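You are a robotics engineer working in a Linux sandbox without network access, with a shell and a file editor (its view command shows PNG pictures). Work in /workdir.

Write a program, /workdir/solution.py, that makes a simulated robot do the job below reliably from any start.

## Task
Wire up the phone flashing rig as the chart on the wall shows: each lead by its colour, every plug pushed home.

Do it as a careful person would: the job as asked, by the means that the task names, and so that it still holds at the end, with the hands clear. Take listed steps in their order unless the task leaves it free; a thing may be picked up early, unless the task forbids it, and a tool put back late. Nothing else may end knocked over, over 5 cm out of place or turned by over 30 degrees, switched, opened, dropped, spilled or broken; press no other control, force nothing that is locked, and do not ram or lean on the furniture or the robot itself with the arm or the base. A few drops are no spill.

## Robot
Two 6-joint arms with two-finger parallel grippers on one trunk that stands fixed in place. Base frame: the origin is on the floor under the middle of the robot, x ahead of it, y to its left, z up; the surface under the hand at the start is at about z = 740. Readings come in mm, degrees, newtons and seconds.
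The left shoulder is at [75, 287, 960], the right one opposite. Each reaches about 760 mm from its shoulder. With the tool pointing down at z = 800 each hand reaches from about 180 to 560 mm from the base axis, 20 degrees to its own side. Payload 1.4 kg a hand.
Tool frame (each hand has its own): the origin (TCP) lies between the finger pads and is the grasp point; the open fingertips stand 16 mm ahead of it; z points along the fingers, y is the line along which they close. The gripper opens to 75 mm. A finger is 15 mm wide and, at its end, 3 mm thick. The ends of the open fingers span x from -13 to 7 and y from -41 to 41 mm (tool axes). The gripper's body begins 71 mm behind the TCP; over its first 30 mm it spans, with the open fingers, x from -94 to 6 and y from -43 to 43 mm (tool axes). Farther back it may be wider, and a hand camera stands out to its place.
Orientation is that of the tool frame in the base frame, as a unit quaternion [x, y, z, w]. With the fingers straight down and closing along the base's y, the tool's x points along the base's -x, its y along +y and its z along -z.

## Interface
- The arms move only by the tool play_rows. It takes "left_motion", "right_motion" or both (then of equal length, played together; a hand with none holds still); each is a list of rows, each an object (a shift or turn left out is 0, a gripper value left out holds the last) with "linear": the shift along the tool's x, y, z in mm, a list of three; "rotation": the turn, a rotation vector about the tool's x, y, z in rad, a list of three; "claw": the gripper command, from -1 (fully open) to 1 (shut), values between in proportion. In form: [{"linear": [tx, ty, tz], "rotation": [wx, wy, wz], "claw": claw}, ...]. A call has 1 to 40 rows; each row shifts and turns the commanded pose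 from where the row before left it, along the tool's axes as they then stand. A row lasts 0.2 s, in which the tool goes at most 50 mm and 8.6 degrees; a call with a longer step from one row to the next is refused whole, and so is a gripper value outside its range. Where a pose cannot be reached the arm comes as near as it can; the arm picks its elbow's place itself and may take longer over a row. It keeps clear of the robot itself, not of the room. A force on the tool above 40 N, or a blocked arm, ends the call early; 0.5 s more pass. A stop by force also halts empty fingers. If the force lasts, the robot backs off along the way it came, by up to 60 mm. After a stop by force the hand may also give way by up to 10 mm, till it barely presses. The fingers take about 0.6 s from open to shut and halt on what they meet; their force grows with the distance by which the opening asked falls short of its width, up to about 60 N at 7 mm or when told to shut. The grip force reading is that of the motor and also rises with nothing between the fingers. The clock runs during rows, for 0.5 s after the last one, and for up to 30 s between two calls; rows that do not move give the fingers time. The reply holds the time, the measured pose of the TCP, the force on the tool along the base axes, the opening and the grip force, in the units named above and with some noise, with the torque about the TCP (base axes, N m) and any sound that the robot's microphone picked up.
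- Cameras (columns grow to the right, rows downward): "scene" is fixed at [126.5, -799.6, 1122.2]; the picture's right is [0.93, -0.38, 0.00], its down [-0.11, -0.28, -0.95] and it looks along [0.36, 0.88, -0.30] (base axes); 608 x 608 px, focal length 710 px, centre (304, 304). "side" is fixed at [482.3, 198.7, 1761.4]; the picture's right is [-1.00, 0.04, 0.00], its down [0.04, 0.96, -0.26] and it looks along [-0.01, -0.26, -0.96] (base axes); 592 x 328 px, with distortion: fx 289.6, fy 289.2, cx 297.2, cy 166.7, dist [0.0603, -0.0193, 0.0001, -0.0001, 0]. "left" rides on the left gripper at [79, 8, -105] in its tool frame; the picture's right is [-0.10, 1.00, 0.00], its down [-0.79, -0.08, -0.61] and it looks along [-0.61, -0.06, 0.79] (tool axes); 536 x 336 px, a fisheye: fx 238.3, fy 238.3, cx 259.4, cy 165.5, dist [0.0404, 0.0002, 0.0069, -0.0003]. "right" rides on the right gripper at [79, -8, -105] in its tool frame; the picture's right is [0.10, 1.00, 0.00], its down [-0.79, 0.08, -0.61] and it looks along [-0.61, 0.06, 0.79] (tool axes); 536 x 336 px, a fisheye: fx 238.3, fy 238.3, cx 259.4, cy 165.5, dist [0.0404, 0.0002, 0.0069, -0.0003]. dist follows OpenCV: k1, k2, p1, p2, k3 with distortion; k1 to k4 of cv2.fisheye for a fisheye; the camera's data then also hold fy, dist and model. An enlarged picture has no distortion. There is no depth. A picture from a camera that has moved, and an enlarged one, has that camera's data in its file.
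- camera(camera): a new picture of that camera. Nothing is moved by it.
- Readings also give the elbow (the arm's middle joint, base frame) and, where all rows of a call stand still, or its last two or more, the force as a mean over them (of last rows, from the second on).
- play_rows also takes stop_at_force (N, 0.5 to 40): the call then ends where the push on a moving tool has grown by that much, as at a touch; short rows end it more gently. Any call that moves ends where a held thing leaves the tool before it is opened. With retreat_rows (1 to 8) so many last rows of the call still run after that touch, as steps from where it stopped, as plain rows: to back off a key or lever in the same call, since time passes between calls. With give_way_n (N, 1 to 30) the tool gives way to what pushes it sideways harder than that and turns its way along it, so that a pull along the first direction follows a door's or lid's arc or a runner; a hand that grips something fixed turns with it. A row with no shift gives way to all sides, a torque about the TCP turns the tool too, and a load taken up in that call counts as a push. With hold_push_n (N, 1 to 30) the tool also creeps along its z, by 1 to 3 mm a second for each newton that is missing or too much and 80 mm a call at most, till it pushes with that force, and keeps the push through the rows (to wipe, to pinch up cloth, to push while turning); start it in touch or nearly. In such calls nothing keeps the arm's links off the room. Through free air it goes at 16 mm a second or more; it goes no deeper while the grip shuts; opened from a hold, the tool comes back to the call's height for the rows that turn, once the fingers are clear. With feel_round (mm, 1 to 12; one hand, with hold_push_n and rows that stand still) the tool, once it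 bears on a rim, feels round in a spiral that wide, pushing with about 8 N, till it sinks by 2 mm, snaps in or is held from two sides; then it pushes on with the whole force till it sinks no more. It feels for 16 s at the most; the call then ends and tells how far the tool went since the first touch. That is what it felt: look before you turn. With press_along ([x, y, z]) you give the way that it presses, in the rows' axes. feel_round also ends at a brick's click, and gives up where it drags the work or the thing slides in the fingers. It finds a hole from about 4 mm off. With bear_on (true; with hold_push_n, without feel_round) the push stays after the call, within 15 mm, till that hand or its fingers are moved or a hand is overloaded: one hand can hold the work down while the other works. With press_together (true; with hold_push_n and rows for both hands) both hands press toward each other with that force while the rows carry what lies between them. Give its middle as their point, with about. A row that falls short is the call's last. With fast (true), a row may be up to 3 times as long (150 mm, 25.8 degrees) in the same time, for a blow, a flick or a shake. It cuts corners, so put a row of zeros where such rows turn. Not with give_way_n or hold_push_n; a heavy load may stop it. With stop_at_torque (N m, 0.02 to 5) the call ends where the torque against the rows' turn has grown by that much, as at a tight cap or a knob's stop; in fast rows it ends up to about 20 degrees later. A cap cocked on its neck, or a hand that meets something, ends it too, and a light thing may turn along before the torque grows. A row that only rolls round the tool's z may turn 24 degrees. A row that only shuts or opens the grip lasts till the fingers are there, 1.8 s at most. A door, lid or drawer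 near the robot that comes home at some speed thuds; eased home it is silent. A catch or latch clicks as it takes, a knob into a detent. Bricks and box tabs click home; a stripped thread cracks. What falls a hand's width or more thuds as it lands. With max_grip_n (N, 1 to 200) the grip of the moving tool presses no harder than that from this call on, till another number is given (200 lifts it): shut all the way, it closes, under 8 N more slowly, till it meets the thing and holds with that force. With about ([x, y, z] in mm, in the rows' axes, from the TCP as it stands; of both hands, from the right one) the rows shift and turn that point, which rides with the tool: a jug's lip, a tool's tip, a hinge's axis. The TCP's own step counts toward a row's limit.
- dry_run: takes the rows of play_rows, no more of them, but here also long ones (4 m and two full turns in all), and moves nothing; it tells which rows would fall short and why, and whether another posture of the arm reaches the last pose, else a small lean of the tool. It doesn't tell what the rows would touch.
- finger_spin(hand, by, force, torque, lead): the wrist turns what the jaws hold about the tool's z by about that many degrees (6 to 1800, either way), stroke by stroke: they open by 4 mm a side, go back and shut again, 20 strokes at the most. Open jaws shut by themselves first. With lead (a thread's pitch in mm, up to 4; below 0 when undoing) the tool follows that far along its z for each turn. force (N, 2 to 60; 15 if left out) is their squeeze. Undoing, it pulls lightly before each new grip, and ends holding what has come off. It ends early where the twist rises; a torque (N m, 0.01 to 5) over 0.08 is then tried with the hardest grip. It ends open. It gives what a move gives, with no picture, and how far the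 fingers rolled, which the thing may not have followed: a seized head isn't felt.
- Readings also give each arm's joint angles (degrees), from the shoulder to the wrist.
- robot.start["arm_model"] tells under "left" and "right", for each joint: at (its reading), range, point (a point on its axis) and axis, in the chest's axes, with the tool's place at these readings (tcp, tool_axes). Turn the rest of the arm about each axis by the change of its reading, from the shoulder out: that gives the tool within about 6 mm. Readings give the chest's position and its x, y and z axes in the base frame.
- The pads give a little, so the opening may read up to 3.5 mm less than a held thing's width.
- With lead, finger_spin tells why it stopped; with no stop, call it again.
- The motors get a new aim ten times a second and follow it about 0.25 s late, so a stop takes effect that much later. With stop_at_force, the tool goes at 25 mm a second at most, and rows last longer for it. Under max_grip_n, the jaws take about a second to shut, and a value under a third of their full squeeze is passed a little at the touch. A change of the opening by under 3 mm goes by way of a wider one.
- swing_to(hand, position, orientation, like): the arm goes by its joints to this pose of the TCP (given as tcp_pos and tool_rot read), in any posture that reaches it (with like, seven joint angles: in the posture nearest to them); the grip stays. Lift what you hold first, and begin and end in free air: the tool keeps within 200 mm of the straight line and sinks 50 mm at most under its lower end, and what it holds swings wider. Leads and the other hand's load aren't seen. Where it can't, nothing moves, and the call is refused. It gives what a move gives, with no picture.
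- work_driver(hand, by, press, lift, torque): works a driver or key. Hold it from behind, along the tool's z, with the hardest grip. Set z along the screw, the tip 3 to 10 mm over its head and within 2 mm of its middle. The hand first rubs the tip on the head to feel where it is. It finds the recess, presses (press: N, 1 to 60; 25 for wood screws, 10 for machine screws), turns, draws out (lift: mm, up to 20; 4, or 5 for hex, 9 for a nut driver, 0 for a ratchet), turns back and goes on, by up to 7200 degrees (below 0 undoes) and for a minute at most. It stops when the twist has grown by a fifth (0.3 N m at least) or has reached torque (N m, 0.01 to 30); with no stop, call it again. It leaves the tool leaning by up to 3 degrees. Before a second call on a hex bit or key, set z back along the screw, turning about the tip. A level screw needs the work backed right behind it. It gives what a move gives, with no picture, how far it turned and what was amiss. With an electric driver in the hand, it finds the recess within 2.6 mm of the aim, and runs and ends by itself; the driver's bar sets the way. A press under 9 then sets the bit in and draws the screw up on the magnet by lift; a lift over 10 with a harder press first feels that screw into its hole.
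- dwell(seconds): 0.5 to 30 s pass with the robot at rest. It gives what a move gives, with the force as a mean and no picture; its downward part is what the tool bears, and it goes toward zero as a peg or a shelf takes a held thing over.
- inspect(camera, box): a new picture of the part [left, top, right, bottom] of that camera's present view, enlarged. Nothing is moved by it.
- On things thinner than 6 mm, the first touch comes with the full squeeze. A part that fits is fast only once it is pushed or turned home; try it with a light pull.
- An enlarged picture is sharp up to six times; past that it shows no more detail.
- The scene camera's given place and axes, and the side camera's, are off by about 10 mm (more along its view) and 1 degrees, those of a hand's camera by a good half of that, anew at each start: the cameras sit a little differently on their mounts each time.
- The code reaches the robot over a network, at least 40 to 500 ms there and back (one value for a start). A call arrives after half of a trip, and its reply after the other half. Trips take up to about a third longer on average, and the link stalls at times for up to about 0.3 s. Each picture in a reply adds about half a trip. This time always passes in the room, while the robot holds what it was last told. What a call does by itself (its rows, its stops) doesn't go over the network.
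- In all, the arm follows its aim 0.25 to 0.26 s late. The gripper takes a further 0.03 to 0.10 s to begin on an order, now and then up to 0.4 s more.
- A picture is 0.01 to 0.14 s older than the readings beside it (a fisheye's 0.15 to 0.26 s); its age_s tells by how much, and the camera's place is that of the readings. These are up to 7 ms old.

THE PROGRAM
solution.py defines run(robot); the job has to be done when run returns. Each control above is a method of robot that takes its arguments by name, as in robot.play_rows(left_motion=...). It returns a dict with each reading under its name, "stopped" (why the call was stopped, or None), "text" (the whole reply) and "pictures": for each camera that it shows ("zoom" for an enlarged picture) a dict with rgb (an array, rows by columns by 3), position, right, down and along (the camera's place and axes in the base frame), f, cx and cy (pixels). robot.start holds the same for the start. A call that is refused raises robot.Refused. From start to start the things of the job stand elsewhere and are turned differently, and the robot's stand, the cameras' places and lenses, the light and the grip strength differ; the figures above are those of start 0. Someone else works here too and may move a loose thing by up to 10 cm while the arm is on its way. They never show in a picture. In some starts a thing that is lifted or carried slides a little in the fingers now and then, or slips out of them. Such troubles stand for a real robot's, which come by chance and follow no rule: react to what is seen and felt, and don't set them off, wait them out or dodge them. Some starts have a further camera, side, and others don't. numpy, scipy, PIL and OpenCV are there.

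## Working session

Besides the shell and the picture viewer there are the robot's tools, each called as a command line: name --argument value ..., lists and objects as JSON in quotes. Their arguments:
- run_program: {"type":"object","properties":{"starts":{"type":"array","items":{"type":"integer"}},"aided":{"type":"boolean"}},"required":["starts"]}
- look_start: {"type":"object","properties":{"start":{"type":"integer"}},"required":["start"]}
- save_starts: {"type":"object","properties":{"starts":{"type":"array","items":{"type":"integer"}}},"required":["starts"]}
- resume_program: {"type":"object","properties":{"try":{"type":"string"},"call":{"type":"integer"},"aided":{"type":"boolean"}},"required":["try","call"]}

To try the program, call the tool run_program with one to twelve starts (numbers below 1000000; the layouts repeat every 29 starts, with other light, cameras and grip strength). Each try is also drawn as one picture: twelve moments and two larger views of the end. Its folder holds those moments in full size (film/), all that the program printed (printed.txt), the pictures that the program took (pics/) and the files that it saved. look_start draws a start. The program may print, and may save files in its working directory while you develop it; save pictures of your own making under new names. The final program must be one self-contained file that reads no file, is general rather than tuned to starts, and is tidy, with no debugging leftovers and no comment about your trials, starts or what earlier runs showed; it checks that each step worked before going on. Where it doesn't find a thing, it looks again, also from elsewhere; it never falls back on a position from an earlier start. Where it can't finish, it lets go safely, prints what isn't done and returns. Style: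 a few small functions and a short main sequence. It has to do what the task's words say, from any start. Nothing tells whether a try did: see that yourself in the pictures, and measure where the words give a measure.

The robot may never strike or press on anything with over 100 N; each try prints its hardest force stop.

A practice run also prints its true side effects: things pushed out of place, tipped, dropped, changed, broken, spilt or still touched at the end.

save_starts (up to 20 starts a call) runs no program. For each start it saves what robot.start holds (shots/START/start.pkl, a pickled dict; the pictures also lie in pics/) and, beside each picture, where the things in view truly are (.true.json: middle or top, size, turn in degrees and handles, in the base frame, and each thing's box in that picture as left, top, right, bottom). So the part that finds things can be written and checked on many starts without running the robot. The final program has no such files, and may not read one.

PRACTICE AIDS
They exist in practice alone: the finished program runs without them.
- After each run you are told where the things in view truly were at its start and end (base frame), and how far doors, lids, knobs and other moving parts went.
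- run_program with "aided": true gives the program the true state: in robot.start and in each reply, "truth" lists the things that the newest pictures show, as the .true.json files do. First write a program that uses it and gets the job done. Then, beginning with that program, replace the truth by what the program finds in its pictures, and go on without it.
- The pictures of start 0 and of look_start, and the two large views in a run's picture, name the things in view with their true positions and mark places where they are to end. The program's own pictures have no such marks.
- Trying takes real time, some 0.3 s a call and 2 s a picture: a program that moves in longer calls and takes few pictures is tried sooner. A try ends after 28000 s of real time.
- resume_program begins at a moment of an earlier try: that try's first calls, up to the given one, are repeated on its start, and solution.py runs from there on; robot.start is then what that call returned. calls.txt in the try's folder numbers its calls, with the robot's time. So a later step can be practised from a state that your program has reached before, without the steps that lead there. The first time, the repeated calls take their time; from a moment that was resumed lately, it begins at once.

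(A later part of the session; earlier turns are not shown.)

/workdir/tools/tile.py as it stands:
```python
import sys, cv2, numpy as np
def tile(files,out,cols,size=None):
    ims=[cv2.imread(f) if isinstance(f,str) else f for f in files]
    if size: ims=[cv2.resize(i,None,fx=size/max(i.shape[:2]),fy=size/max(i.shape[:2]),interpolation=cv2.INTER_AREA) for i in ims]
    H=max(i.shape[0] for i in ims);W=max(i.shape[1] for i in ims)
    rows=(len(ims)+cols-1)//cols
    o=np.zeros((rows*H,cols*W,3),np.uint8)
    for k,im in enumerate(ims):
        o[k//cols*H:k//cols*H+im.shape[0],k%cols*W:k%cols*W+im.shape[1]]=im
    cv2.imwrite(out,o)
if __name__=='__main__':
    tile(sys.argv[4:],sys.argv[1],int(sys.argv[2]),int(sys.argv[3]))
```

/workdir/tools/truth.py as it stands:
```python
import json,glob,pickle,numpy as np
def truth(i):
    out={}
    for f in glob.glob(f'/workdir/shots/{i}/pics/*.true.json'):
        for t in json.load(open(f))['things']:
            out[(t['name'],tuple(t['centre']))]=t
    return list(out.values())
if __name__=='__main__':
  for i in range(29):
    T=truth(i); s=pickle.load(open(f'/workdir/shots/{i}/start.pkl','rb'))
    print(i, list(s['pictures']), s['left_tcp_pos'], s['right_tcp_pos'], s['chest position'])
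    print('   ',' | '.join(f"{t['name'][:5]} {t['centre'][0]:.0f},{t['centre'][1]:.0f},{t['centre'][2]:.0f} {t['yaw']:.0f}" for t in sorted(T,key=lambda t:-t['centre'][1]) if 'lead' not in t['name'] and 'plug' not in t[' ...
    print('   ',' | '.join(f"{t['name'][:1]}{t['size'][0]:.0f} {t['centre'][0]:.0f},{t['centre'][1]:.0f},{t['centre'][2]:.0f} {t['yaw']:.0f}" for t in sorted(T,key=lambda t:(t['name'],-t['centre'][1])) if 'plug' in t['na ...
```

View /workdir/start0/pics/000_scene.png

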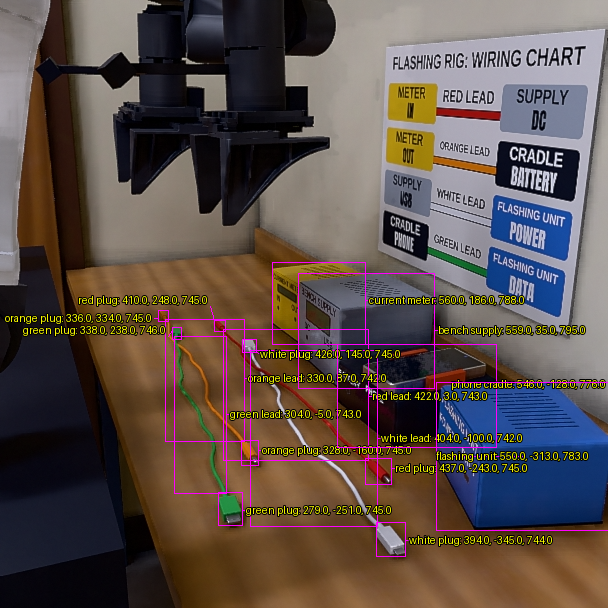

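```bash
cd /workdir; ls runs/016_start0; cat runs/016_start0/notes.txt | cut -c1-220 | head -150; cat tools/lib.py tools/pick.py tools/pushes.py
```

```text
calls.txt
cp141.pkl
cp150.pkl
cp183.pkl
cp194.pkl
cp232.pkl
cp257.pkl
cp270.pkl
cp305.pkl
cp317.pkl
cp327.pkl
cp334.pkl
cp341.pkl
cp371.pkl
cp384.pkl
cp410.pkl
cp432.pkl
cp455.pkl
cp486.pkl
cp495.pkl
cp50.pkl
cp502.pkl
cp509.pkl
cp531.pkl
cp553.pkl
cp573.pkl
cp605.pkl
cp614.pkl
cp621.pkl
cp628.pkl
cp687.pkl
cp79.pkl
cp93.pkl
film
film.png
log.pkl
notes.txt
pics
printed.txt
solution.py
===== meter IN t=131.0 real=286 cpu=65
[cp50] [23 examine] examine left [(0.76, 11)] [391.7 267.5 744.4  -0.8  -1.2  92.4]
way ('left', (45, -10, 0, 0)) clutter 0
[24 high] [25 low] found [ 4.9 -2.2  1.1] guess [392.7 267.5 748.4] fit [392.8 269.1 746.4   0.3  -0.4  92.9] 0.87
down [ 1.4  0.9  0.9 -0.2 -0.   0.1] [-2.2, 0.5, 2.8]
[26 down] gap 9.6 11
lifted [-129.3   36.6   79.9   -0.     0.4   78.6] [3.9, -3.5, -1.6] 9.6
above [-56.2  -1.  105.6   0.3  -2.5   0.1] [1.0, -1.5, -0.1] 9.6
[27 above] panel [-0.1  1.1  0.   0.4  0.1  0.2] (77, 79, 92)
panel [-2.  -0.4  1.8 -0.1 -0.1  0.2] (44, 44, 92)
[30 held] held [-0.   0.5  2.4  0.  -0.5  0. ] 0.7
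panel [-0.5  0.2 -0.3  0.1  0.   0. ] (42, 42, 92)
[cp79] near [-12.    0.3   0.1   0.1  -2.6   0. ] [-1.7, -0.5, -0.5] 9.6
felt [-0.3, -1.8, 0.4] snap it sank and bears again, or is held from ['uch: [7.1, 0.6, 2.0]']
bear -4 [3.7, -0.6, -3.8] -0.87 False
bear 0 [-1.5, -0.4, -0.8] 0.46 False
after [-2.4  0.2  0.4  1.1  0.9 -0.6] [-1.5, -0.4, -0.8] 9.6
===== supply DC t=189.8 real=406 cpu=68
[cp93] [36 examine] examine right [(0.86, 11)] [ 428.1 -195.   744.9    0.7   -0.4  -74.3]
way ('left', (45, 0, 0, 0)) clutter 0
[37 high] [38 low] found [ 6.7 -0.9  0.6] guess [ 427.9 -195.8  749. ] fit [ 429.1 -195.2  748.6   -2.3    0.5  -74.9] 0.77
down [ 0.3  0.5  0.7 -0.  -0.1  0.1] [-1.4, 1.0, 1.3]
[39 down] gap 9.4 11
lifted [ -77.2 -219.1  108.1   -0.3    0.4  -75.4] [2.0, -1.8, 0.8] 9.4
above [-54.7  -0.6 107.1   0.   -2.4  -0.7] [1.1, -0.5, 0.0] 9.4
[40 above] panel [0.3 1.3 0.6 0.  0.2 0.1] (85, 93, 108)
panel [-2.3 -0.5  2.5 -0.  -0.2  0.4] (41, 45, 108)
[43 held] held [-0.   0.2  1.9 -0.  -1.   0. ] 0.83
panel [-0.3  0.6 -0.5  0.1  0.1  0.1] (45, 48, 108)
[cp141] near [-10.3  -1.2   0.3   0.1  -2.5  -0.2] [-1.2, 0.6, -0.3] 9.4
felt [-0.7, -1.2, -0.3] snap it sank and bears again, or is held from ['uch: [7.3, 0.2, 1.8]']
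bear -4 [3.7, -1.5, -1.1] -2.19 False
bear 0 [-0.4, 0.8, -0.6] 1.48 False
after [ 2.6 -0.  -0.9  1.5  1.3 -1.3] [-0.4, 0.8, -0.6] 9.4
===== flasher POWER t=271.5 real=547 cpu=73
[cp150] [46 examine] examine right [(0.82, 14), (0.47, 17)] [ 393.8 -357.3  743.2    1.5   -1.7  -91.1]
way ('right', (45, 0, 0, 0)) clutter 0
[47 high] [48 low] found [ 0.6 -3.   1.3] guess [ 390.8 -357.3  744.9] fit [ 390.7 -356.3  745.2   -0.5    0.9  -91.8] 0.8
down [ 0.7  0.   0.8 -0.1  0.2 -0.2] [-1.3, -0.4, 3.3]
[49 down] gap 12.3 14
lifted [-108.3  -87.4   87.4   -0.6    0.6  -75.3] [0.2, -0.6, -2.0] 12.2
above [-53.7   1.2 106.    0.   -2.5   0. ] [1.1, 0.9, -0.8] 12.2
[50 above] panel [ 0.4 -1.5  0.1  0.1  0.  -0.1] (162, 174, 185)
panel [-2.5  0.2  2.4 -0.1 -0.1 -0.1] (82, 95, 185)
[53 held] held [-0.1 -0.1  4.1 -0.  -4.  -0. ] 0.85
panel [-0.3 -0.2 -0.3  0.1 -0.1  0.1] (83, 96, 185)
[cp183] near [-8.5  0.6 -0.5  0.1 -2.7 -0. ] [-1.5, 0.4, 0.1] 12.2
felt [0.0, 0.6, -0.3] snap  it sank and bears again, or is held fro ['ch: [5.4, -3.9, 2.2]']
bear -4 [4.7, -0.5, -3.6] -1.37 False
bear 0 [-0.6, 0.2, 0.3] 1.45 False
after [-0.1 -0.2  1.1  0.8  1.1  2.1] [-0.6, 0.2, 0.3] 12.2
===== supply USB t=332.4 real=663 cpu=76
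[cp194] [56 examine] examine left [(0.95, 17)] [418.7 172.1 746.1  -0.3   0.   76. ]
way ('right', (45, 0, 0, 0)) clutter 0
[57 high] [58 low] found [16.2 -2.  -1.1] guess [423.1 181.5 748.6] fit [421.3 173.6 751.2   1.   -1.   76.2] 0.85
down [-1.1 -0.5  1.9  0.2 -0.5 -0.1] [-1.2, -1.3, 1.2]
[59 down] gap 15.7 17
lifted [-87.6 120.3 104.4   0.1  -0.   74.3] [2.2, 1.6, 0.0] 15.7
above [-56.2  -1.9 105.7   0.5  -2.3   0.6] [-0.4, -0.8, 0.5] 15.7
[60 above] panel [ 3.  -0.6  0.3  0.5 -0.2 -0.9] (87, 96, 108)
panel [-0.3 -1.4  2.1  0.1 -0.2 -0.1] (45, 50, 108)
[63 held] held [-0.  -0.2  1.2 -0.  -1.   0. ] 0.74
panel [-1.   0.6  0.3 -0.  -0.2  0. ] (49, 51, 108)
[cp232] near [-12.6  -0.2  -1.2  -0.3  -2.5  -0.1] [-1.0, -1.8, 0.7] 15.7
felt [-14.4, -5.7, 2.0] None  ['ch: [3.3, -2.9, 0.5]']
bear 17 [-16.8, -6.6, 2.3] 0.21 False
bear 0 [-2.2, 1.2, -0.6] -4.03 False
bear -4 [2.2, 1.4, -0.5] -8.29 False
bear 0 [-0.7, -0.8, 0.1] 2.0 False
after [-7.  19.8 21.2 -0.3 -2.  -0. ] [-0.7, -0.8, 0.1] 15.7
[65 failed] panel [ 0.   1.1  0.5  0.1 -0.   0.6] (48, 51, 108)
[67 held] held [-0.1  1.1  1.8  0.  -5.5  0. ] 0.78
panel [ 1.2 -2.3 -0.4 -0.1  0.  -0.3] (46, 51, 108)
[cp257] near [-9.8  0.7  1.1  0.1 -2.6 -0. ] [0.1, -0.5, 0.4] 15.7
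felt [1.5, 1.1, 0.4] snap  it sank and bears again, or is held fro ['ch: [7.1, -0.8, 2.0]']
bear -4 [4.4, 2.4, -1.7] -2.3 False
bear 0 [-0.1, -0.9, -0.3] 1.9 False
after [ 4.1  1.3  2.  -1.9  0.8  2. ] [-0.1, -0.9, -0.3] 15.7
===== meter OUT t=453.7 real=949 cpu=80
[cp270] [70 examine] examine left [(0.93, 11)] [319.6 354.8 745.1  -0.2  -0.4  89.6]
way ('left', (45, 0, 0, 0)) clutter 13
[71 high] [72 low] found [3.  2.  0.4] guess [317.4 354.8 747.2] fit [317.2 354.4 746.1  -0.4  -1.5  90. ] 0.88
down [ 0.7 -0.1  0.4 -0.  -0.   0. ] [-0.5, -1.4, 5.1]
[73 down] gap 9.4 11
lifted [-157.1  159.6   93.2    0.3    0.6   85.2] [-0.7, 1.3, -1.7] 9.4
above [-56.1  -1.3 109.9  -0.5  -3.1  -0. ] [-0.4, -0.4, 0.7] 9.4
[74 above] panel [ 2.8  1.1 -1.8 -0.1  0.1 -0.1] (71, 73, 92)
panel [-1.8 -0.6  2.6 -0.1 -0.4  0.3] (48, 49, 92)
[77 held] held [-0.  -0.2  1.7 -0.  -1.  -0. ] 0.78
panel [-0.3  0.2 -0.1  0.1 -0.  -0.1] (46, 47, 92)
[cp305] near [-12.1  -0.2  -0.1   0.1  -2.4  -0.2] [-2.0, 0.4, 1.0] 9.4
felt [0.3, -0.8, 0.3] snap it sank and bears again, or is held from ['uch: [7.1, 0.5, 1.4]']
bear -4 [-0.1, 0.1, -2.4] -0.82 False
bear 0 [-0.1, 0.1, -2.4] 0.0 False
after [-1.  -0.4  0.2  1.4  0.5 -1.1] [-0.1, 0.1, -2.4] 9.5
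===== cradle BATTERY t=518.8 real=1079 cpu=84
[cp317] [80 examine] examine right [(0.39, 11)] [ 214.1 -514.9  745.4   -0.2   -0.  -179.5]
way None clutter 0
no relay 2 0
TROUBLE its plug lies out of reach
===== cradle BATTERY t=554.5 real=1130 cpu=104
[cp327] [82 examine] examine right [(0.41, 11)] [ 208.8 -515.2  745.7   -0.3    0.  -179.6]
way None clutter 0
no relay 1 0
TROUBLE its plug lies out of reach
===== cradle BATTERY t=568.1 real=1150 cpu=108
[cp334] [84 examine] examine right [(0.32, 11)] [ 206.2 -514.9  745.6   -0.2   -0.  -179.6]
way None clutter 0
no relay 2 0
TROUBLE its plug lies out of reach
===== flasher DATA t=581.7 real=1168 cpu=113
[cp341] [86 examine] examine right [(0.5, 14), (0.8, 17)] [ 275.5 -262.4  744.5    0.4   -0.7  -94.6]
way ('right', (38, 20, -12, 0)) clutter 0
[87 high] [88 low] found [ 3.7 -3.1  0.5] guess [ 271.6 -262.1  747.9] fit [ 272.1 -262.4  746.9   -1.6   -0.1  -95. ] 0.88
down [-0.1 -0.2  0.2  0.  -0.2  0.1] [-1.7, 0.8, 5.9]
[89 down] gap 15.7 17
lifted [-156.7  -15.9   97.1   -9.    10.4  -58.9] [-0.3, 0.2, -1.4] 15.7
above [-54.   -0.3 103.2  -0.3  -2.4   0.3] [3.0, 1.9, 0.0] 15.7
[90 above] panel [ 2.9  1.1 -2.  -0.2  0.1 -0.1] (154, 169, 185)
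panel [-1.7 -0.   2.1  0.1 -0.2  0.1] (91, 93, 185)
[93 held] held [-0.1  0.2  5.7 -0.  -4.5 -0. ] 0.88
panel [-0.7  0.3 -0.2 -0.1 -0.1 -0.1] (89, 90, 185)
[cp371] near [-11.9   0.2   0.4  -0.1  -2.7   0. ] [-2.4, 0.0, 0.9] 16.0
felt [1.3, 0.4, -0.8] snap  it sank and bears again, or is held fro ['ch: [7.1, -2.7, 3.8]']
bear -4 [3.7, -0.7, -2.1] -0.64 False
bear 0 [-2.8, 0.5, 2.0] 0.73 False
after [-2.7 -0.2  1.6 -0.5  3.9  0.8] [-2.8, 0.5, 2.0] 16.0
===== cradle PHONE t=642.8 real=1309 cpu=117
[cp384] [96 examine] examine left [(0.53, 14)] [296.9 124.2 743.5   0.2  -1.   88.1]
way ('right', (45, 0, 0, 0)) clutter 165
relay right 4.5 [-66.8   0.7  -1.3   0.    0.    8. ] Grasp(tilt=45, skew=0, lean=0, flipped=0) to [336.9 104.2 743.5   0.    0.   88.1]
down [-6.  -1.4 -1.3 -0.2 -1.2 -0.4] [-3.7, -6.9, 11.7]
[97 down] gap 0.3 4.5
TROUBLE the fingers did not shut on it as they should
===== cradle PHONE t=684.3 real=1370 cpu=119
[cp410] [99 examine] examine left [(0.64, 14)] [298.3 128.  744.4  -0.2  -0.7  86.4]
way ('right', (45, 0, 0, 0)) clutter 136
relay right 4.5 [-106.2   -6.9   -2.1    0.     0.     4. ] Grasp(tilt=45, skew=0, lean=0, flipped=0) to [338.3 108.  744.4   0.    0.   86.4]
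down [-2.   0.7 -1.2 -0.4 -0.7  0.2] [-2.5, -4.6, 9.8]
[100 down] gap 0.0 4.5
TROUBLE the fingers did not shut on it as they should
===== cradle PHONE t=720.9 real=1412 cpu=121
[cp432] [102 examine] examine left [(0.66, 14)] [298.2 125.9 744.7   0.1  -0.9  87.9]
way ('right', (45, 0, 0, 0)) clutter 148
relay right 4.5 [-106.2   -5.5   -2.4    0.     0.     0. ] Grasp(tilt=45, skew=0, lean=0, flipped=0) to [338.2 125.9 744.7   0.    0.   87.9]
down [-3.1 -0.3 -0.4  0.3 -0.4 -0.2] [-2.3, -4.0, 8.7]
[103 down] gap 0.0 4.5
TROUBLE the fingers did not shut on it as they should
===== check t=758.7 real=1462 cpu=123
[cp455] panel [ 0.8  1.1 -1.6 -0.   0.2  0.2] (163, 164, 185)
import glob,pickle,sys,json
sys.path.insert(0,'/workdir/tools')
exec(''.join(open(p).read() for p in sorted(glob.glob('/workdir/src/[a-y]_*.py'))).replace('@ATLAS@',open('/workdir/src/atlas.txt').read()))
from tile import tile
from truth import truth
np.set_printoptions(precision=1,suppress=True,linewidth=200)
NAMES={'current meter':'meter','bench supply':'supply','phone cradle':'cradle','flashing unit':'flasher'}
def true_box(start,name):
    t=[t for t in truth(start%29) if NAMES.get(t['name'])==name]
    return upright(*t[0]['centre'][:2],t[0]['yaw']+90)@pose((-BOXES[name].depth/2,0,0)) if t else None

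def load(run):
    run=[r for r in sorted(glob.glob('/workdir/runs/*')) if r.endswith(run) or r.endswith(run.replace('_','_start'))][-1]
    L=pickle.load(open(f'{run}/log.pkl','rb'))
    for e in L['log']:
        if e['data']['rgb'].ndim<3: e['data']['rgb']=cv2.imdecode(e['data']['rgb'],1)[...,::-1].copy()
    return L
import sys; sys.path.insert(0,'/workdir/tools')
from lib import *
ims=[]
for spec in sys.argv[3:]:
    run,idx=spec.split(':'); L=load(run)
    for i in map(int,idx.split(',')):
        e=L['log'][i]; im=np.clip(255*(e['data']['rgb']/255.)**.7,0,255).astype(np.uint8)[::-1,::-1,::-1].copy()
        cv2.putText(im,f"{run[4:]}/{i} {e['tag']}",(5,30),0,1,(255,255,0),2); ims.append(im)
tile(ims,'/workdir/view/p.png',int(sys.argv[1]),int(sys.argv[2]))
import sys,glob,re
for f in sorted(glob.glob(f'/workdir/runs/{sys.argv[1]}_*/notes.txt')):
    label='';L=open(f).read().splitlines()
    for i,l in enumerate(L):
        if '=====' in l: label=l.split('=====')[1].split(' t=')[0].split()[-1]
        if l.startswith('felt'):
            out=[]
            for m in L[i+1:i+9]:
                if m.startswith('bear'): out.append('b'+re.sub(r', ',',',m[5:]).replace('False','').replace('True','SNAP'))
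                if m.startswith('after'): out.append(m.split(']')[0][5:]+']'); break
            if len(sys.argv)>2 and 'snap' in l: continue
            print(f.split('/')[-2][9:],label,re.sub(r"it sank and.*held from",'sank',l[5:]).replace(', ',','),' '.join(out))
```

```bash
cd /workdir; python3 tools/pushes.py 016 | cut -c1-230; cat runs/016_start0/printed.txt; sed -n 228,262p runs/016_start0/calls.txt | cut -c1-200
```

```text
0 IN [-0.3,-1.8,0.4] snap sank ['uch: [7.1,0.6,2.0]'] b-4 [3.7,-0.6,-3.8] -0.87  b0 [-1.5,-0.4,-0.8] 0.46   [-2.4  0.2  0.4  1.1  0.9 -0.6]
0 DC [-0.7,-1.2,-0.3] snap sank ['uch: [7.3,0.2,1.8]'] b-4 [3.7,-1.5,-1.1] -2.19  b0 [-0.4,0.8,-0.6] 1.48   [ 2.6 -0.  -0.9  1.5  1.3 -1.3]
0 POWER [0.0,0.6,-0.3] snap  it sank and bears again,or is held fro ['ch: [5.4,-3.9,2.2]'] b-4 [4.7,-0.5,-3.6] -1.37  b0 [-0.6,0.2,0.3] 1.45   [-0.1 -0.2  1.1  0.8  1.1  2.1]
0 USB [-14.4,-5.7,2.0] None  ['ch: [3.3,-2.9,0.5]'] b17 [-16.8,-6.6,2.3] 0.21  b0 [-2.2,1.2,-0.6] -4.03  b-4 [2.2,1.4,-0.5] -8.29  b0 [-0.7,-0.8,0.1] 2.0   [-7.  19.8 21.2 -0.3 -2.  -0. ]
0 USB [1.5,1.1,0.4] snap  it sank and bears again,or is held fro ['ch: [7.1,-0.8,2.0]'] b-4 [4.4,2.4,-1.7] -2.3  b0 [-0.1,-0.9,-0.3] 1.9   [ 4.1  1.3  2.  -1.9  0.8  2. ]
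0 OUT [0.3,-0.8,0.3] snap sank ['uch: [7.1,0.5,1.4]'] b-4 [-0.1,0.1,-2.4] -0.82  b0 [-0.1,0.1,-2.4] 0.0   [-1.  -0.4  0.2  1.4  0.5 -1.1]
0 DATA [1.3,0.4,-0.8] snap  it sank and bears again,or is held fro ['ch: [7.1,-2.7,3.8]'] b-4 [3.7,-0.7,-2.1] -0.64  b0 [-2.8,0.5,2.0] 0.73   [-2.7 -0.2  1.6 -0.5  3.9  0.8]
0 PHONE [1.9,0.2,0.5] snap  it sank and bears again,or is held fro ['uch: [5.6,0.5,0.8]'] b-4 [5.1,1.5,-3.1] -0.69 
1 IN [0.8,-0.4,-1.2] snap sank ['ch: [6.9,-0.5,1.8]'] b-4 [7.1,-0.5,-5.5] -6.13  b0 [-5.3,0.0,4.1] 0.5   [-6.3 -1.  -0.6 -0.6  2.   0.1]
1 DC [0.5,-1.0,-0.8] snap sank ['uch: [7.2,0.2,1.5]'] b-4 [3.4,-0.3,-2.0] -1.18  b0 [0.8,-0.8,0.3] 0.78   [ 5.  -0.9 -0.4  1.6  1.3 -1.2]
1 POWER [0.9,0.0,-0.5] snap  it sank and bears again,or is held fro ['ch: [6.8,-1.9,3.1]'] b-4 [3.8,0.7,-3.1] -0.68  b0 [1.2,1.1,-1.1] 0.01   [-2.5  0.2  0.5 -1.3  2.9  1.2]
1 USB [0.2,1.7,-1.4] None  it sank and bears again,or is held fro ['ch: [6.4,-1.4,2.8]'] b17 [-16.9,-5.1,6.6] 2.71  b0 [-0.2,4.2,3.5] -1.84  b-4 [4.5,5.6,-0.9] -0.85  b0 [-2.0,-2.2,-0.9] -0.8   [ 5.7 -0.5 -0.8 -4.3  4.1  3.6]
1 BATTERY [-16.7,5.3,4.2] None  ['h: [2.3,-0.3,-0.3]'] b17 [-16.7,5.3,4.2] 0.0  b0 [-0.1,-2.5,-1.6] -4.33  b-4 [3.2,-3.5,-2.5] -12.24  b0 [-0.5,0.0,-1.2] 3.07   [-18.4  -1.8   2.4   0.7  -1.9  -0.5]
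1 BATTERY [-12.4,4.7,4.3] None  ['ch: [4.1,-0.2,4.2]'] b17 [-17.0,7.1,7.3] 1.83  b0 [-1.2,-0.1,-0.3] -4.77  b-4 [4.1,0.3,-6.1] -1.71  b0 [-0.4,2.7,-6.6] 0.54   [-5.2 -2.9  0.9  2.5 -0.4  0.2]
1 BATTERY [1.4,-0.7,0.1] snap sank ['uch: [7.2,0.4,2.5]'] b-4 [3.0,-3.8,-1.8] -1.96  b0 [-1.0,1.2,0.1] 1.65   [-1.5  1.3  0.1  4.3  2.7 -2.5]
1 DATA [-15.7,-1.1,2.3] None  ['ch: [6.6,-1.1,0.0]'] b17 [-16.4,0.0,1.6] 1.22  b0 [-0.3,0.2,-3.9] -3.11  b-4 [0.2,-0.1,-0.7] -3.71  b0 [0.2,-0.1,-0.7] 0.0   [-6.4  3.5  8.8 -1.5  1.6 -0.5]
1 DATA [0.0,0.2,1.7] snap  it sank and bears again,or is held fro ['ch: [7.0,-0.7,1.8]'] b-4 [6.5,0.7,-5.6] -4.93  b0 [-6.0,0.1,4.3] -1.13   [-6.7  0.3 -0.3  0.3  0.9  0.4]
1 PHONE [-7.6,0.0,-1.0] None  ['ch: [4.3,0.4,-0.9]'] 
12 IN [0.1,-0.4,-0.6] snap sank ['uch: [6.7,1.5,2.2]'] b-4 [4.8,-0.4,-4.0] -1.57  b0 [-8.3,-1.4,8.0] 0.23   [-3.1  1.1 -0.8  0.6  2.6 -0.8]
12 DC [-10.9,-0.7,7.5] None  ['ch: [3.4,-0.1,0.4]'] b17 [-16.6,3.3,5.0] 3.09  b0 [-0.8,0.7,-1.7] -4.99  b-4 [1.1,-0.3,-1.1] -8.25  b0 [1.1,-0.3,-1.1] 0.0   [ -7.9 -12.5  18.4   0.7  -1.7  -0.7]
12 DC [0.5,-0.8,0.0] snap sank ['ch: [6.3,-0.4,0.8]'] b-4 [4.9,-1.1,-2.3] -0.77  b0 [-2.0,-0.3,1.2] 0.8   [ 4.5  0.7 -0.3  1.   0.1 -0.5]
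12 POWER [1.0,0.8,-1.4] snap  it sank and bears again,or is held fro ['uch: [7.4,0.0,4.2]'] b-4 [3.2,0.6,-1.8] -0.42  b0 [2.7,0.7,-0.9] 0.02   [ 0.9  0.1  0.1 -1.   6.3  0.4]
12 USB [1.2,1.9,-1.1] None  it sank and bears again,or is held fro ['ch: [6.1,-1.9,2.7]'] b17 [-16.0,-3.8,8.1] 6.29  b0 [-1.2,0.7,2.6] -5.71  b-4 [3.5,2.2,-0.7] -3.13  b0 [-0.1,-1.6,-0.7] 0.95   [-3.4  1.2 -0.8 -3.2  1.3  2.6]
12 OUT [-1.2,-0.9,1.6] snap sank ['uch: [7.0,1.2,1.4]'] b-4 [3.1,1.2,-2.9] -2.3  b0 [-3.1,2.0,0.7] 1.2   [ 2.   0.2 -0.8  0.5  0.3 -0.8]
12 BATTERY [0.7,-1.8,-0.1] snap sank ['uch: [7.7,0.0,2.3]'] b-4 [3.2,-3.2,-2.4] -2.88  b0 [-1.1,0.7,-1.3] 1.43   [ 3.8 -1.  -1.2  3.5  3.4 -2.7]
12 DATA [0.9,0.8,-1.1] snap  it sank and bears again,or is held fro ['ch: [8.7,-0.8,0.7]'] b-4 [4.3,0.8,-5.5] -1.36  b0 [0.6,-0.3,2.0] 0.53   [-0.5 -2.5 -3.3  3.4  5.5  1.3]
12 PHONE [1.1,2.0,-0.8] snap  it sank and bears again,or is held fro ['ch: [6.8,-1.6,2.7]'] b-4 [3.5,1.0,-1.1] -1.46  b0 [-0.9,-0.5,-0.5] 0.55   [ 0.9  1.7  0.5 -0.6  2.6  1.9]
15 IN [-0.7,-0.5,-0.1] snap sank ['uch: [6.5,0.3,0.7]'] b-4 [7.2,-1.1,-4.1] -12.07  b0 [-7.4,0.9,5.6] -4.74   [-18.5  -1.3  -0.5  -0.1  -0.6  -0.1]
15 DC [-15.1,7.1,5.5] None  ['uch: [5.1,4.0,1.5]'] b17 [-18.3,9.3,6.3] 0.18  b0 [0.0,-0.4,-0.5] -4.89  b-4 [2.0,0.2,-0.5] -8.88  b0 [1.2,-1.2,-1.5] 0.87   [-11.8 -31.9  20.1  -0.9  -1.9  -0.3]
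15 DC [0.6,-1.4,-0.2] snap sank ['ch: [7.0,-0.2,0.5]'] b-4 [3.7,-0.9,-0.7] -1.04  b0 [-1.0,0.1,-1.4] 1.0   [ 3.   0.8  0.1  2.5 -0.8 -0.3]
15 POWER [-0.7,0.4,1.1] snap  it sank and bears again,or is held fro ['ch: [6.2,-0.9,1.4]'] b-4 [6.2,0.9,-4.6] -2.33  b0 [-6.7,0.7,5.5] 0.38   [-3.2 -2.1  0.  -1.2  0.6  0.2]
15 USB [1.1,2.0,-0.2] snap  it sank and bears again,or is held fro ['ch: [6.5,-1.3,3.3]'] b-4 [3.0,2.0,-1.6] -2.81  b0 [-1.9,-0.8,-0.5] 2.15   [-2.2  0.   0.8 -2.8  3.1  3.3]
15 BATTERY [0.5,1.0,0.1] snap sank ['ch: [7.3,-0.7,1.8]'] b-4 [2.8,-2.6,-0.6] -1.93  b0 [-0.7,1.6,0.6] 1.6   [ 0.9 -0.2  0.2  3.6  1.9 -2. ]
15 DATA [1.8,1.1,-0.6] snap  it sank and bears again,or is held fro ['ch: [7.5,-0.5,3.3]'] b-4 [3.0,-0.4,-2.7] -0.39  b0 [-0.2,-0.9,-0.7] 0.2   [-3.6  0.2  1.   0.5  3.4  0.6]
15 PHONE [-0.3,0.4,-0.2] snap  it sank and bears again,or is held fro ['ch: [6.3,-2.7,2.3]'] b-4 [4.7,0.9,-2.1] -2.0  b0 [-1.1,-0.4,-0.8] 1.59   [ 1.   0.6 -0.6 -1.   2.5  2.8]
20 IN [-1.0,-1.4,0.2] None sank ['uch: [3.1,0.6,0.5]'] b17 [-16.3,-1.5,14.0] 5.77 SNAP b0 [-4.8,1.1,3.6] -2.37  b-4 [6.2,0.1,-4.3] -8.67  b0 [-5.3,-0.1,4.7] 1.07   [-9.3  0.6 -1.4  0.9  0.1 -0.3]
20 DC [-10.7,-2.2,3.2] None  ['ch: [2.4,0.8,-0.3]'] b17 [-16.7,0.4,6.1] 1.35  b0 [-0.7,-0.4,-2.2] -4.0  b-4 [1.3,-1.3,-0.4] -10.14  b0 [1.3,-1.3,-0.4] 0.0   [-14.9 -10.2  15.8   0.3  -2.    0.1]
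20 DC [-0.4,0.4,0.3] snap sank ['uch: [7.1,1.2,2.1]'] b-4 [3.7,-0.9,-1.2] -1.73  b0 [-1.1,0.4,-1.0] 1.22   [ 1.5 -0.3 -0.3  1.9  1.2 -2.3]
20 POWER [-1.0,0.2,1.9] snap  it sank and bears again,or is held fro ['uch: [5.3,0.0,0.8]'] b-4 [5.2,0.4,-4.3] -9.06  b0 [-12.3,-1.7,11.7] -7.5   [-17.4  -3.3  -1.   -0.9   0.1  -0.6]
20 POWER [-0.3,-0.5,0.6] snap  it sank and bears again,or is held fro ['uch: [4.2,1.0,0.8]'] b-4 [5.4,1.0,-5.9] -5.7  b0 [10.1,0.1,-11.1] -13.08   [-19.8  -3.    0.7  -1.4  -1.4  -1. ]
20 USB [-15.3,-3.8,11.4] None  ['ch: [1.9,-0.2,0.8]'] b17 [-21.4,-7.2,12.4] -0.72  b0 [-0.9,0.0,3.9] -0.62  b-4 [4.6,3.2,-2.3] -2.04  b0 [2.0,1.4,1.7] 0.31   [ 2.1  1.2 -1.9  0.4 -3.9 -0. ]
20 USB [-20.5,-6.5,6.5] None  ['ch: [3.7,-1.0,0.4]'] b17 [-17.0,-7.5,9.2] -5.09  b0 [0.8,1.0,1.8] 2.6  b-4 [1.3,1.3,-0.5] -13.23  b0 [-0.7,-0.7,0.5] 1.4   [-7.9 -3.1 -5.4 -1.4  1.8  1.4]
20 USB [-14.1,-7.8,8.7] None  ['uch: [1.3,0.4,0.9]'] b17 [-19.1,-12.0,10.0] -1.11  b0 [1.5,0.7,0.8] -1.94  b-4 [3.0,-0.2,-0.6] -0.45  b0 [-4.0,-2.9,3.2] 1.45   [ 2.6  0.5 -2.2 -1.4 -3.4 -1.2]
20 USB [-13.0,-5.8,4.3] None  ['uch: [1.0,0.8,0.5]'] b17 [-16.4,-7.1,4.6] -0.86  b0 [0.7,1.1,0.2] -1.89  b-4 [0.2,1.0,-1.0] -12.08  b0 [0.2,1.0,-1.0] 0.0   [-19.5  13.    5.8   3.4  -1.5   0.1]
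20 USB [-13.2,-2.0,7.4] None  ['uch: [1.2,0.6,1.0]'] b17 [-16.8,-4.9,7.7] 1.66  b0 [0.1,1.1,-1.3] -3.69  b-4 [0.6,0.5,-0.8] -10.54  b0 [0.6,0.5,-0.8] 0.0   [-15.1   4.7   9.6   3.6  -6.2   0.1]
20 USB [-12.2,-4.3,3.2] None  ['ch: [1.8,-2.9,1.7]'] b17 [-16.9,-8.4,4.0] -0.28  b0 [-1.3,0.8,-1.2] -2.82  b-4 [0.7,1.9,-0.3] -8.56  b0 [0.7,1.9,-0.3] 0.0   [-14.7  20.6  22.8   2.4  -6.9  -1. ]
20 USB [0.4,0.6,-1.2] snap  it sank and bears again,or is held fro ['uch: [6.0,0.2,2.2]'] b-4 [3.2,2.1,-1.9] -1.45  b0 [-0.7,-0.6,0.2] 0.81   [ 0.3  1.  -0.1 -3.2  1.9  2. ]
26 IN [-0.1,-0.5,0.3] snap sank ['uch: [6.7,0.6,1.1]'] b-4 [6.6,0.3,-4.6] -1.8  b0 [-5.6,-0.9,4.3] 0.13   [-2.5  0.6  0.4 -0.4  0.4  0.1]
26 DC [-9.3,1.8,1.4] None  ['ch: [3.7,0.8,-1.7]'] b17 [-24.0,4.5,5.8] -0.08  b0 [-2.2,0.9,-2.4] -1.9  b-4 [0.8,-0.6,-0.6] -2.64  b0 [0.8,-0.6,-0.6] 0.0   [-5.6 -2.1 23.4 -0.2 -4.1 -0.1]
26 DC [-12.5,2.1,4.5] None  ['ch: [4.2,-2.0,1.3]'] b17 [-16.4,3.6,7.0] 0.78  b0 [-0.9,1.3,-3.4] -3.41  b-4 [2.3,-0.9,-1.2] -3.51  b0 [1.2,0.6,0.0] -5.6   [-12.7 -16.1  28.   -0.1  -1.5  -0.2]
26 DC [-14.6,1.0,5.2] None  ['ch: [3.5,0.0,-0.3]'] b17 [-15.9,0.9,5.1] 0.62  b0 [1.1,-1.1,-4.3] -2.22  b-4 [2.1,0.1,-1.1] -3.07  b0 [1.2,0.7,-0.4] -0.47   [-7.5  0.2 25.6 -0.1 -2.  -0.2]
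26 POWER [0.4,-2.4,-0.5] snap sank ['uch: [6.2,2.0,1.6]'] b-4 [4.0,-3.5,0.6] -2.32  b0 [-1.5,0.1,0.2] 2.09   [ 5.6  1.9 -0.   6.6  5.  -5.1]
26 USB [0.3,-1.0,-0.1] snap sank ['ch: [7.8,-0.6,3.0]'] b-4 [4.0,-1.6,-2.8] -0.71  b0 [-1.1,0.1,-0.4] 0.68   [-6.4  0.8  0.4  0.7  3.9 -0.7]
26 OUT [0.6,-0.3,0.2] snap sank ['uch: [6.6,0.8,0.9]'] b-4 [4.7,0.4,-3.4] -0.41  b0 [-6.4,0.2,5.5] -2.49   [-4.1  1.5  0.4  0.3  0.4 -0.2]
26 BATTERY [0.7,0.4,0.4] snap sank ['ch: [6.8,-0.2,1.4]'] b-4 [4.6,-2.6,-2.4] -1.86  b0 [-2.0,0.9,0.0] 1.76   [ 0.8  0.4  0.3  3.1  0.5 -1.1]
26 DATA [1.7,0.7,-2.7] snap  it sank and bears again,or is held fro ['uch: [7.3,0.7,3.4]'] b-4 [3.5,0.0,-1.8] -0.49  b0 [0.3,0.6,-0.3] 0.04   [-1.9  1.4  0.5 -2.2  3.7  0.8]
26 PHONE [0.5,0.6,-0.7] snap  it sank and bears again,or is held fro ['ch: [5.1,-0.2,2.1]'] b-4 [2.9,1.4,1.8] -1.86  b0 [0.1,0.7,-0.1] 0.82   [ 1.   1.4 -0.6 -3.2  2.6  2.7]
26 DC [-15.2,-1.3,6.6] None  ['h: [-6.2,-7.3,5.3]'] 
6 IN [1.1,-0.4,0.2] snap sank ['uch: [7.0,0.1,1.4]'] b-4 [3.5,-0.8,-1.9] -0.81  b0 [0.9,0.1,-0.8] 0.7   [-4.2  0.5  0.3  1.1  0.8 -0.5]
6 DC [-0.3,-0.1,-0.1] snap sank ['uch: [7.3,1.9,2.5]'] b-4 [4.0,-2.1,-0.7] -2.3  b0 [-1.3,1.4,-0.6] 1.8   [ 2.9  0.5 -0.6  2.4  2.7 -3.2]
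6 POWER [0.1,-1.0,-0.5] snap  it sank and bears again,or is held fro ['uch: [6.1,0.2,2.3]'] b-4 [4.0,-0.6,-3.1] -0.65  b0 [-1.0,-0.5,-1.2] 0.17   [-0.6  0.5 -0.   0.2  2.  -0.8]
6 BATTERY [0.1,0.4,-0.7] snap  it sank and bears again,or is held fro ['ch: [8.0,-0.7,0.5]'] b-4 [3.1,1.3,-0.9] -1.02  b0 [-0.1,0.6,-1.2] 0.75   [-2.3 -0.4 -2.6 -1.4  3.5  1.8]
6 DATA [0.8,-0.5,0.1] snap  it sank and bears again,or is held fro ['uch: [7.1,0.8,1.7]'] b-4 [3.1,-0.3,-1.8] -0.83  b0 [-1.0,0.5,-0.4] 0.75   [-0.8  0.1  0.4  1.1  0.3 -0.4]
6 PHONE [-0.2,0.5,0.4] snap  it sank and bears again,or is held fro ['ch: [5.9,-0.1,1.9]'] b-4 [4.2,0.5,-2.8] -0.68  b0 [-0.5,0.4,-0.7] 0.5   [-1.2  0.2  0.1 -1.6  1.4  0.4]
6 OUT [0.3,-0.5,0.8] snap sank ['uch: [7.3,0.2,1.7]'] b-4 [4.3,-1.1,-0.9] -1.29 
7 IN [-14.6,1.3,3.6] None  ['uch: [4.7,0.2,0.2]'] b17 [-16.4,0.3,5.0] 0.96  b0 [-0.5,0.4,-2.8] -5.82  b-4 [2.0,-1.0,-0.1] -3.67  b0 [1.2,0.0,-0.7] -0.52   [-11.9  -5.8  27.7   0.3  -1.5  -0.1]
7 IN [1.6,-1.0,-0.3] snap sank ['uch: [6.9,0.1,1.1]'] b-4 [4.5,-0.5,-3.5] -0.82  b0 [-1.7,-0.4,0.9] 0.62   [-2.4  1.1  0.3  0.1  0.1 -0.2]
7 DC [-1.2,1.8,-0.1] snap sank ['uch: [7.0,2.0,1.1]'] b-4 [5.2,-1.6,-2.1] -2.27  b0 [0.9,-1.2,0.9] 2.01   [ 7.2 -0.2 -1.   2.6  1.8 -4.1]
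7 POWER [1.0,1.6,0.1] snap  it sank and bears again,or is held fro ['ch: [5.6,-1.1,1.3]'] b-4 [4.9,0.4,-1.8] -0.54  b0 [-5.2,0.5,3.2] 0.98   [-0.3  0.1  0.2 -0.3  1.   0.3]
7 USB [1.3,0.8,-2.1] None  it sank and bears again,or is held fro ['uch: [6.0,0.2,3.4]'] b17 [-17.7,-5.1,10.4] 5.03 SNAP b0 [-0.3,-0.1,2.7] -3.38  b-4 [3.8,2.1,-1.5] -1.9  b0 [-1.7,-2.2,0.5] 1.63   [ 1.1 -0.1  0.1 -2.5  3.7  1.6]
7 OUT [-0.6,-0.8,-0.8] snap sank ['ch: [7.0,-0.1,1.1]'] b-4 [7.8,-2.1,-5.0] -1.99  b0 [-2.1,1.1,1.2] 0.91   [-3.5 -0.2  1.   1.3 -0.2 -0.4]
7 BATTERY [2.2,-2.9,0.9] snap sank ['uch: [6.9,0.2,1.2]'] b-4 [4.2,3.4,-3.0] -3.1  b0 [1.0,-0.8,1.1] -5.61   [ -7.   11.  -36.2   8.4   5.7  -2.9]
7 DATA [0.3,0.6,-0.2] snap  it sank and bears again,or is held fro ['ch: [7.2,-0.8,2.4]'] b-4 [4.5,-0.5,-3.1] -0.52  b0 [-0.9,1.4,0.0] 0.35   [0.1 1.  0.4 0.5 2.4 0.2]
7 PHONE [-0.2,0.5,-1.3] snap  it sank and bears again,or is held fro ['ch: [5.1,-0.5,2.2]'] b-4 [4.8,0.4,-1.8] -1.13  b0 [1.0,1.1,0.3] 0.71   [-3.2  0.5  0.8 -1.   1.9  1.4]
Stopped: dev time limit
Not done: orange lead to cradle BATTERY, green lead to cradle PHONE.
228 377.9 s inspect
229 379.5 s play_rows
230 380.6 s play_rows
231 381.7 s play_rows
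232 381.9 s inspect
233 383.4 s play_rows
234 384.5 s play_rows
235 385.7 s play_rows
236 386.9 s play_rows
237 405.9 s play_rows
238 407.2 s play_rows
239 408.5 s play_rows
240 409.8 s play_rows
241 411.1 s play_rows
242 412.5 s play_rows
243 413.8 s play_rows
244 415.1 s play_rows
245 416.5 s play_rows
246 417.8 s play_rows
247 419.2 s play_rows
248 420.5 s play_rows
249 420.7 s inspect
250 422.2 s play_rows
251 423.3 s play_rows
252 423.5 s inspect
253 424.3 s inspect
254 425.9 s play_rows
255 427.1 s play_rows
256 428.2 s play_rows
257 428.4 s inspect
258 430.1 s play_rows
259 431.2 s play_rows
260 432.3 s play_rows
261 433.4 s play_rows
262 443.0 s play_rows
```

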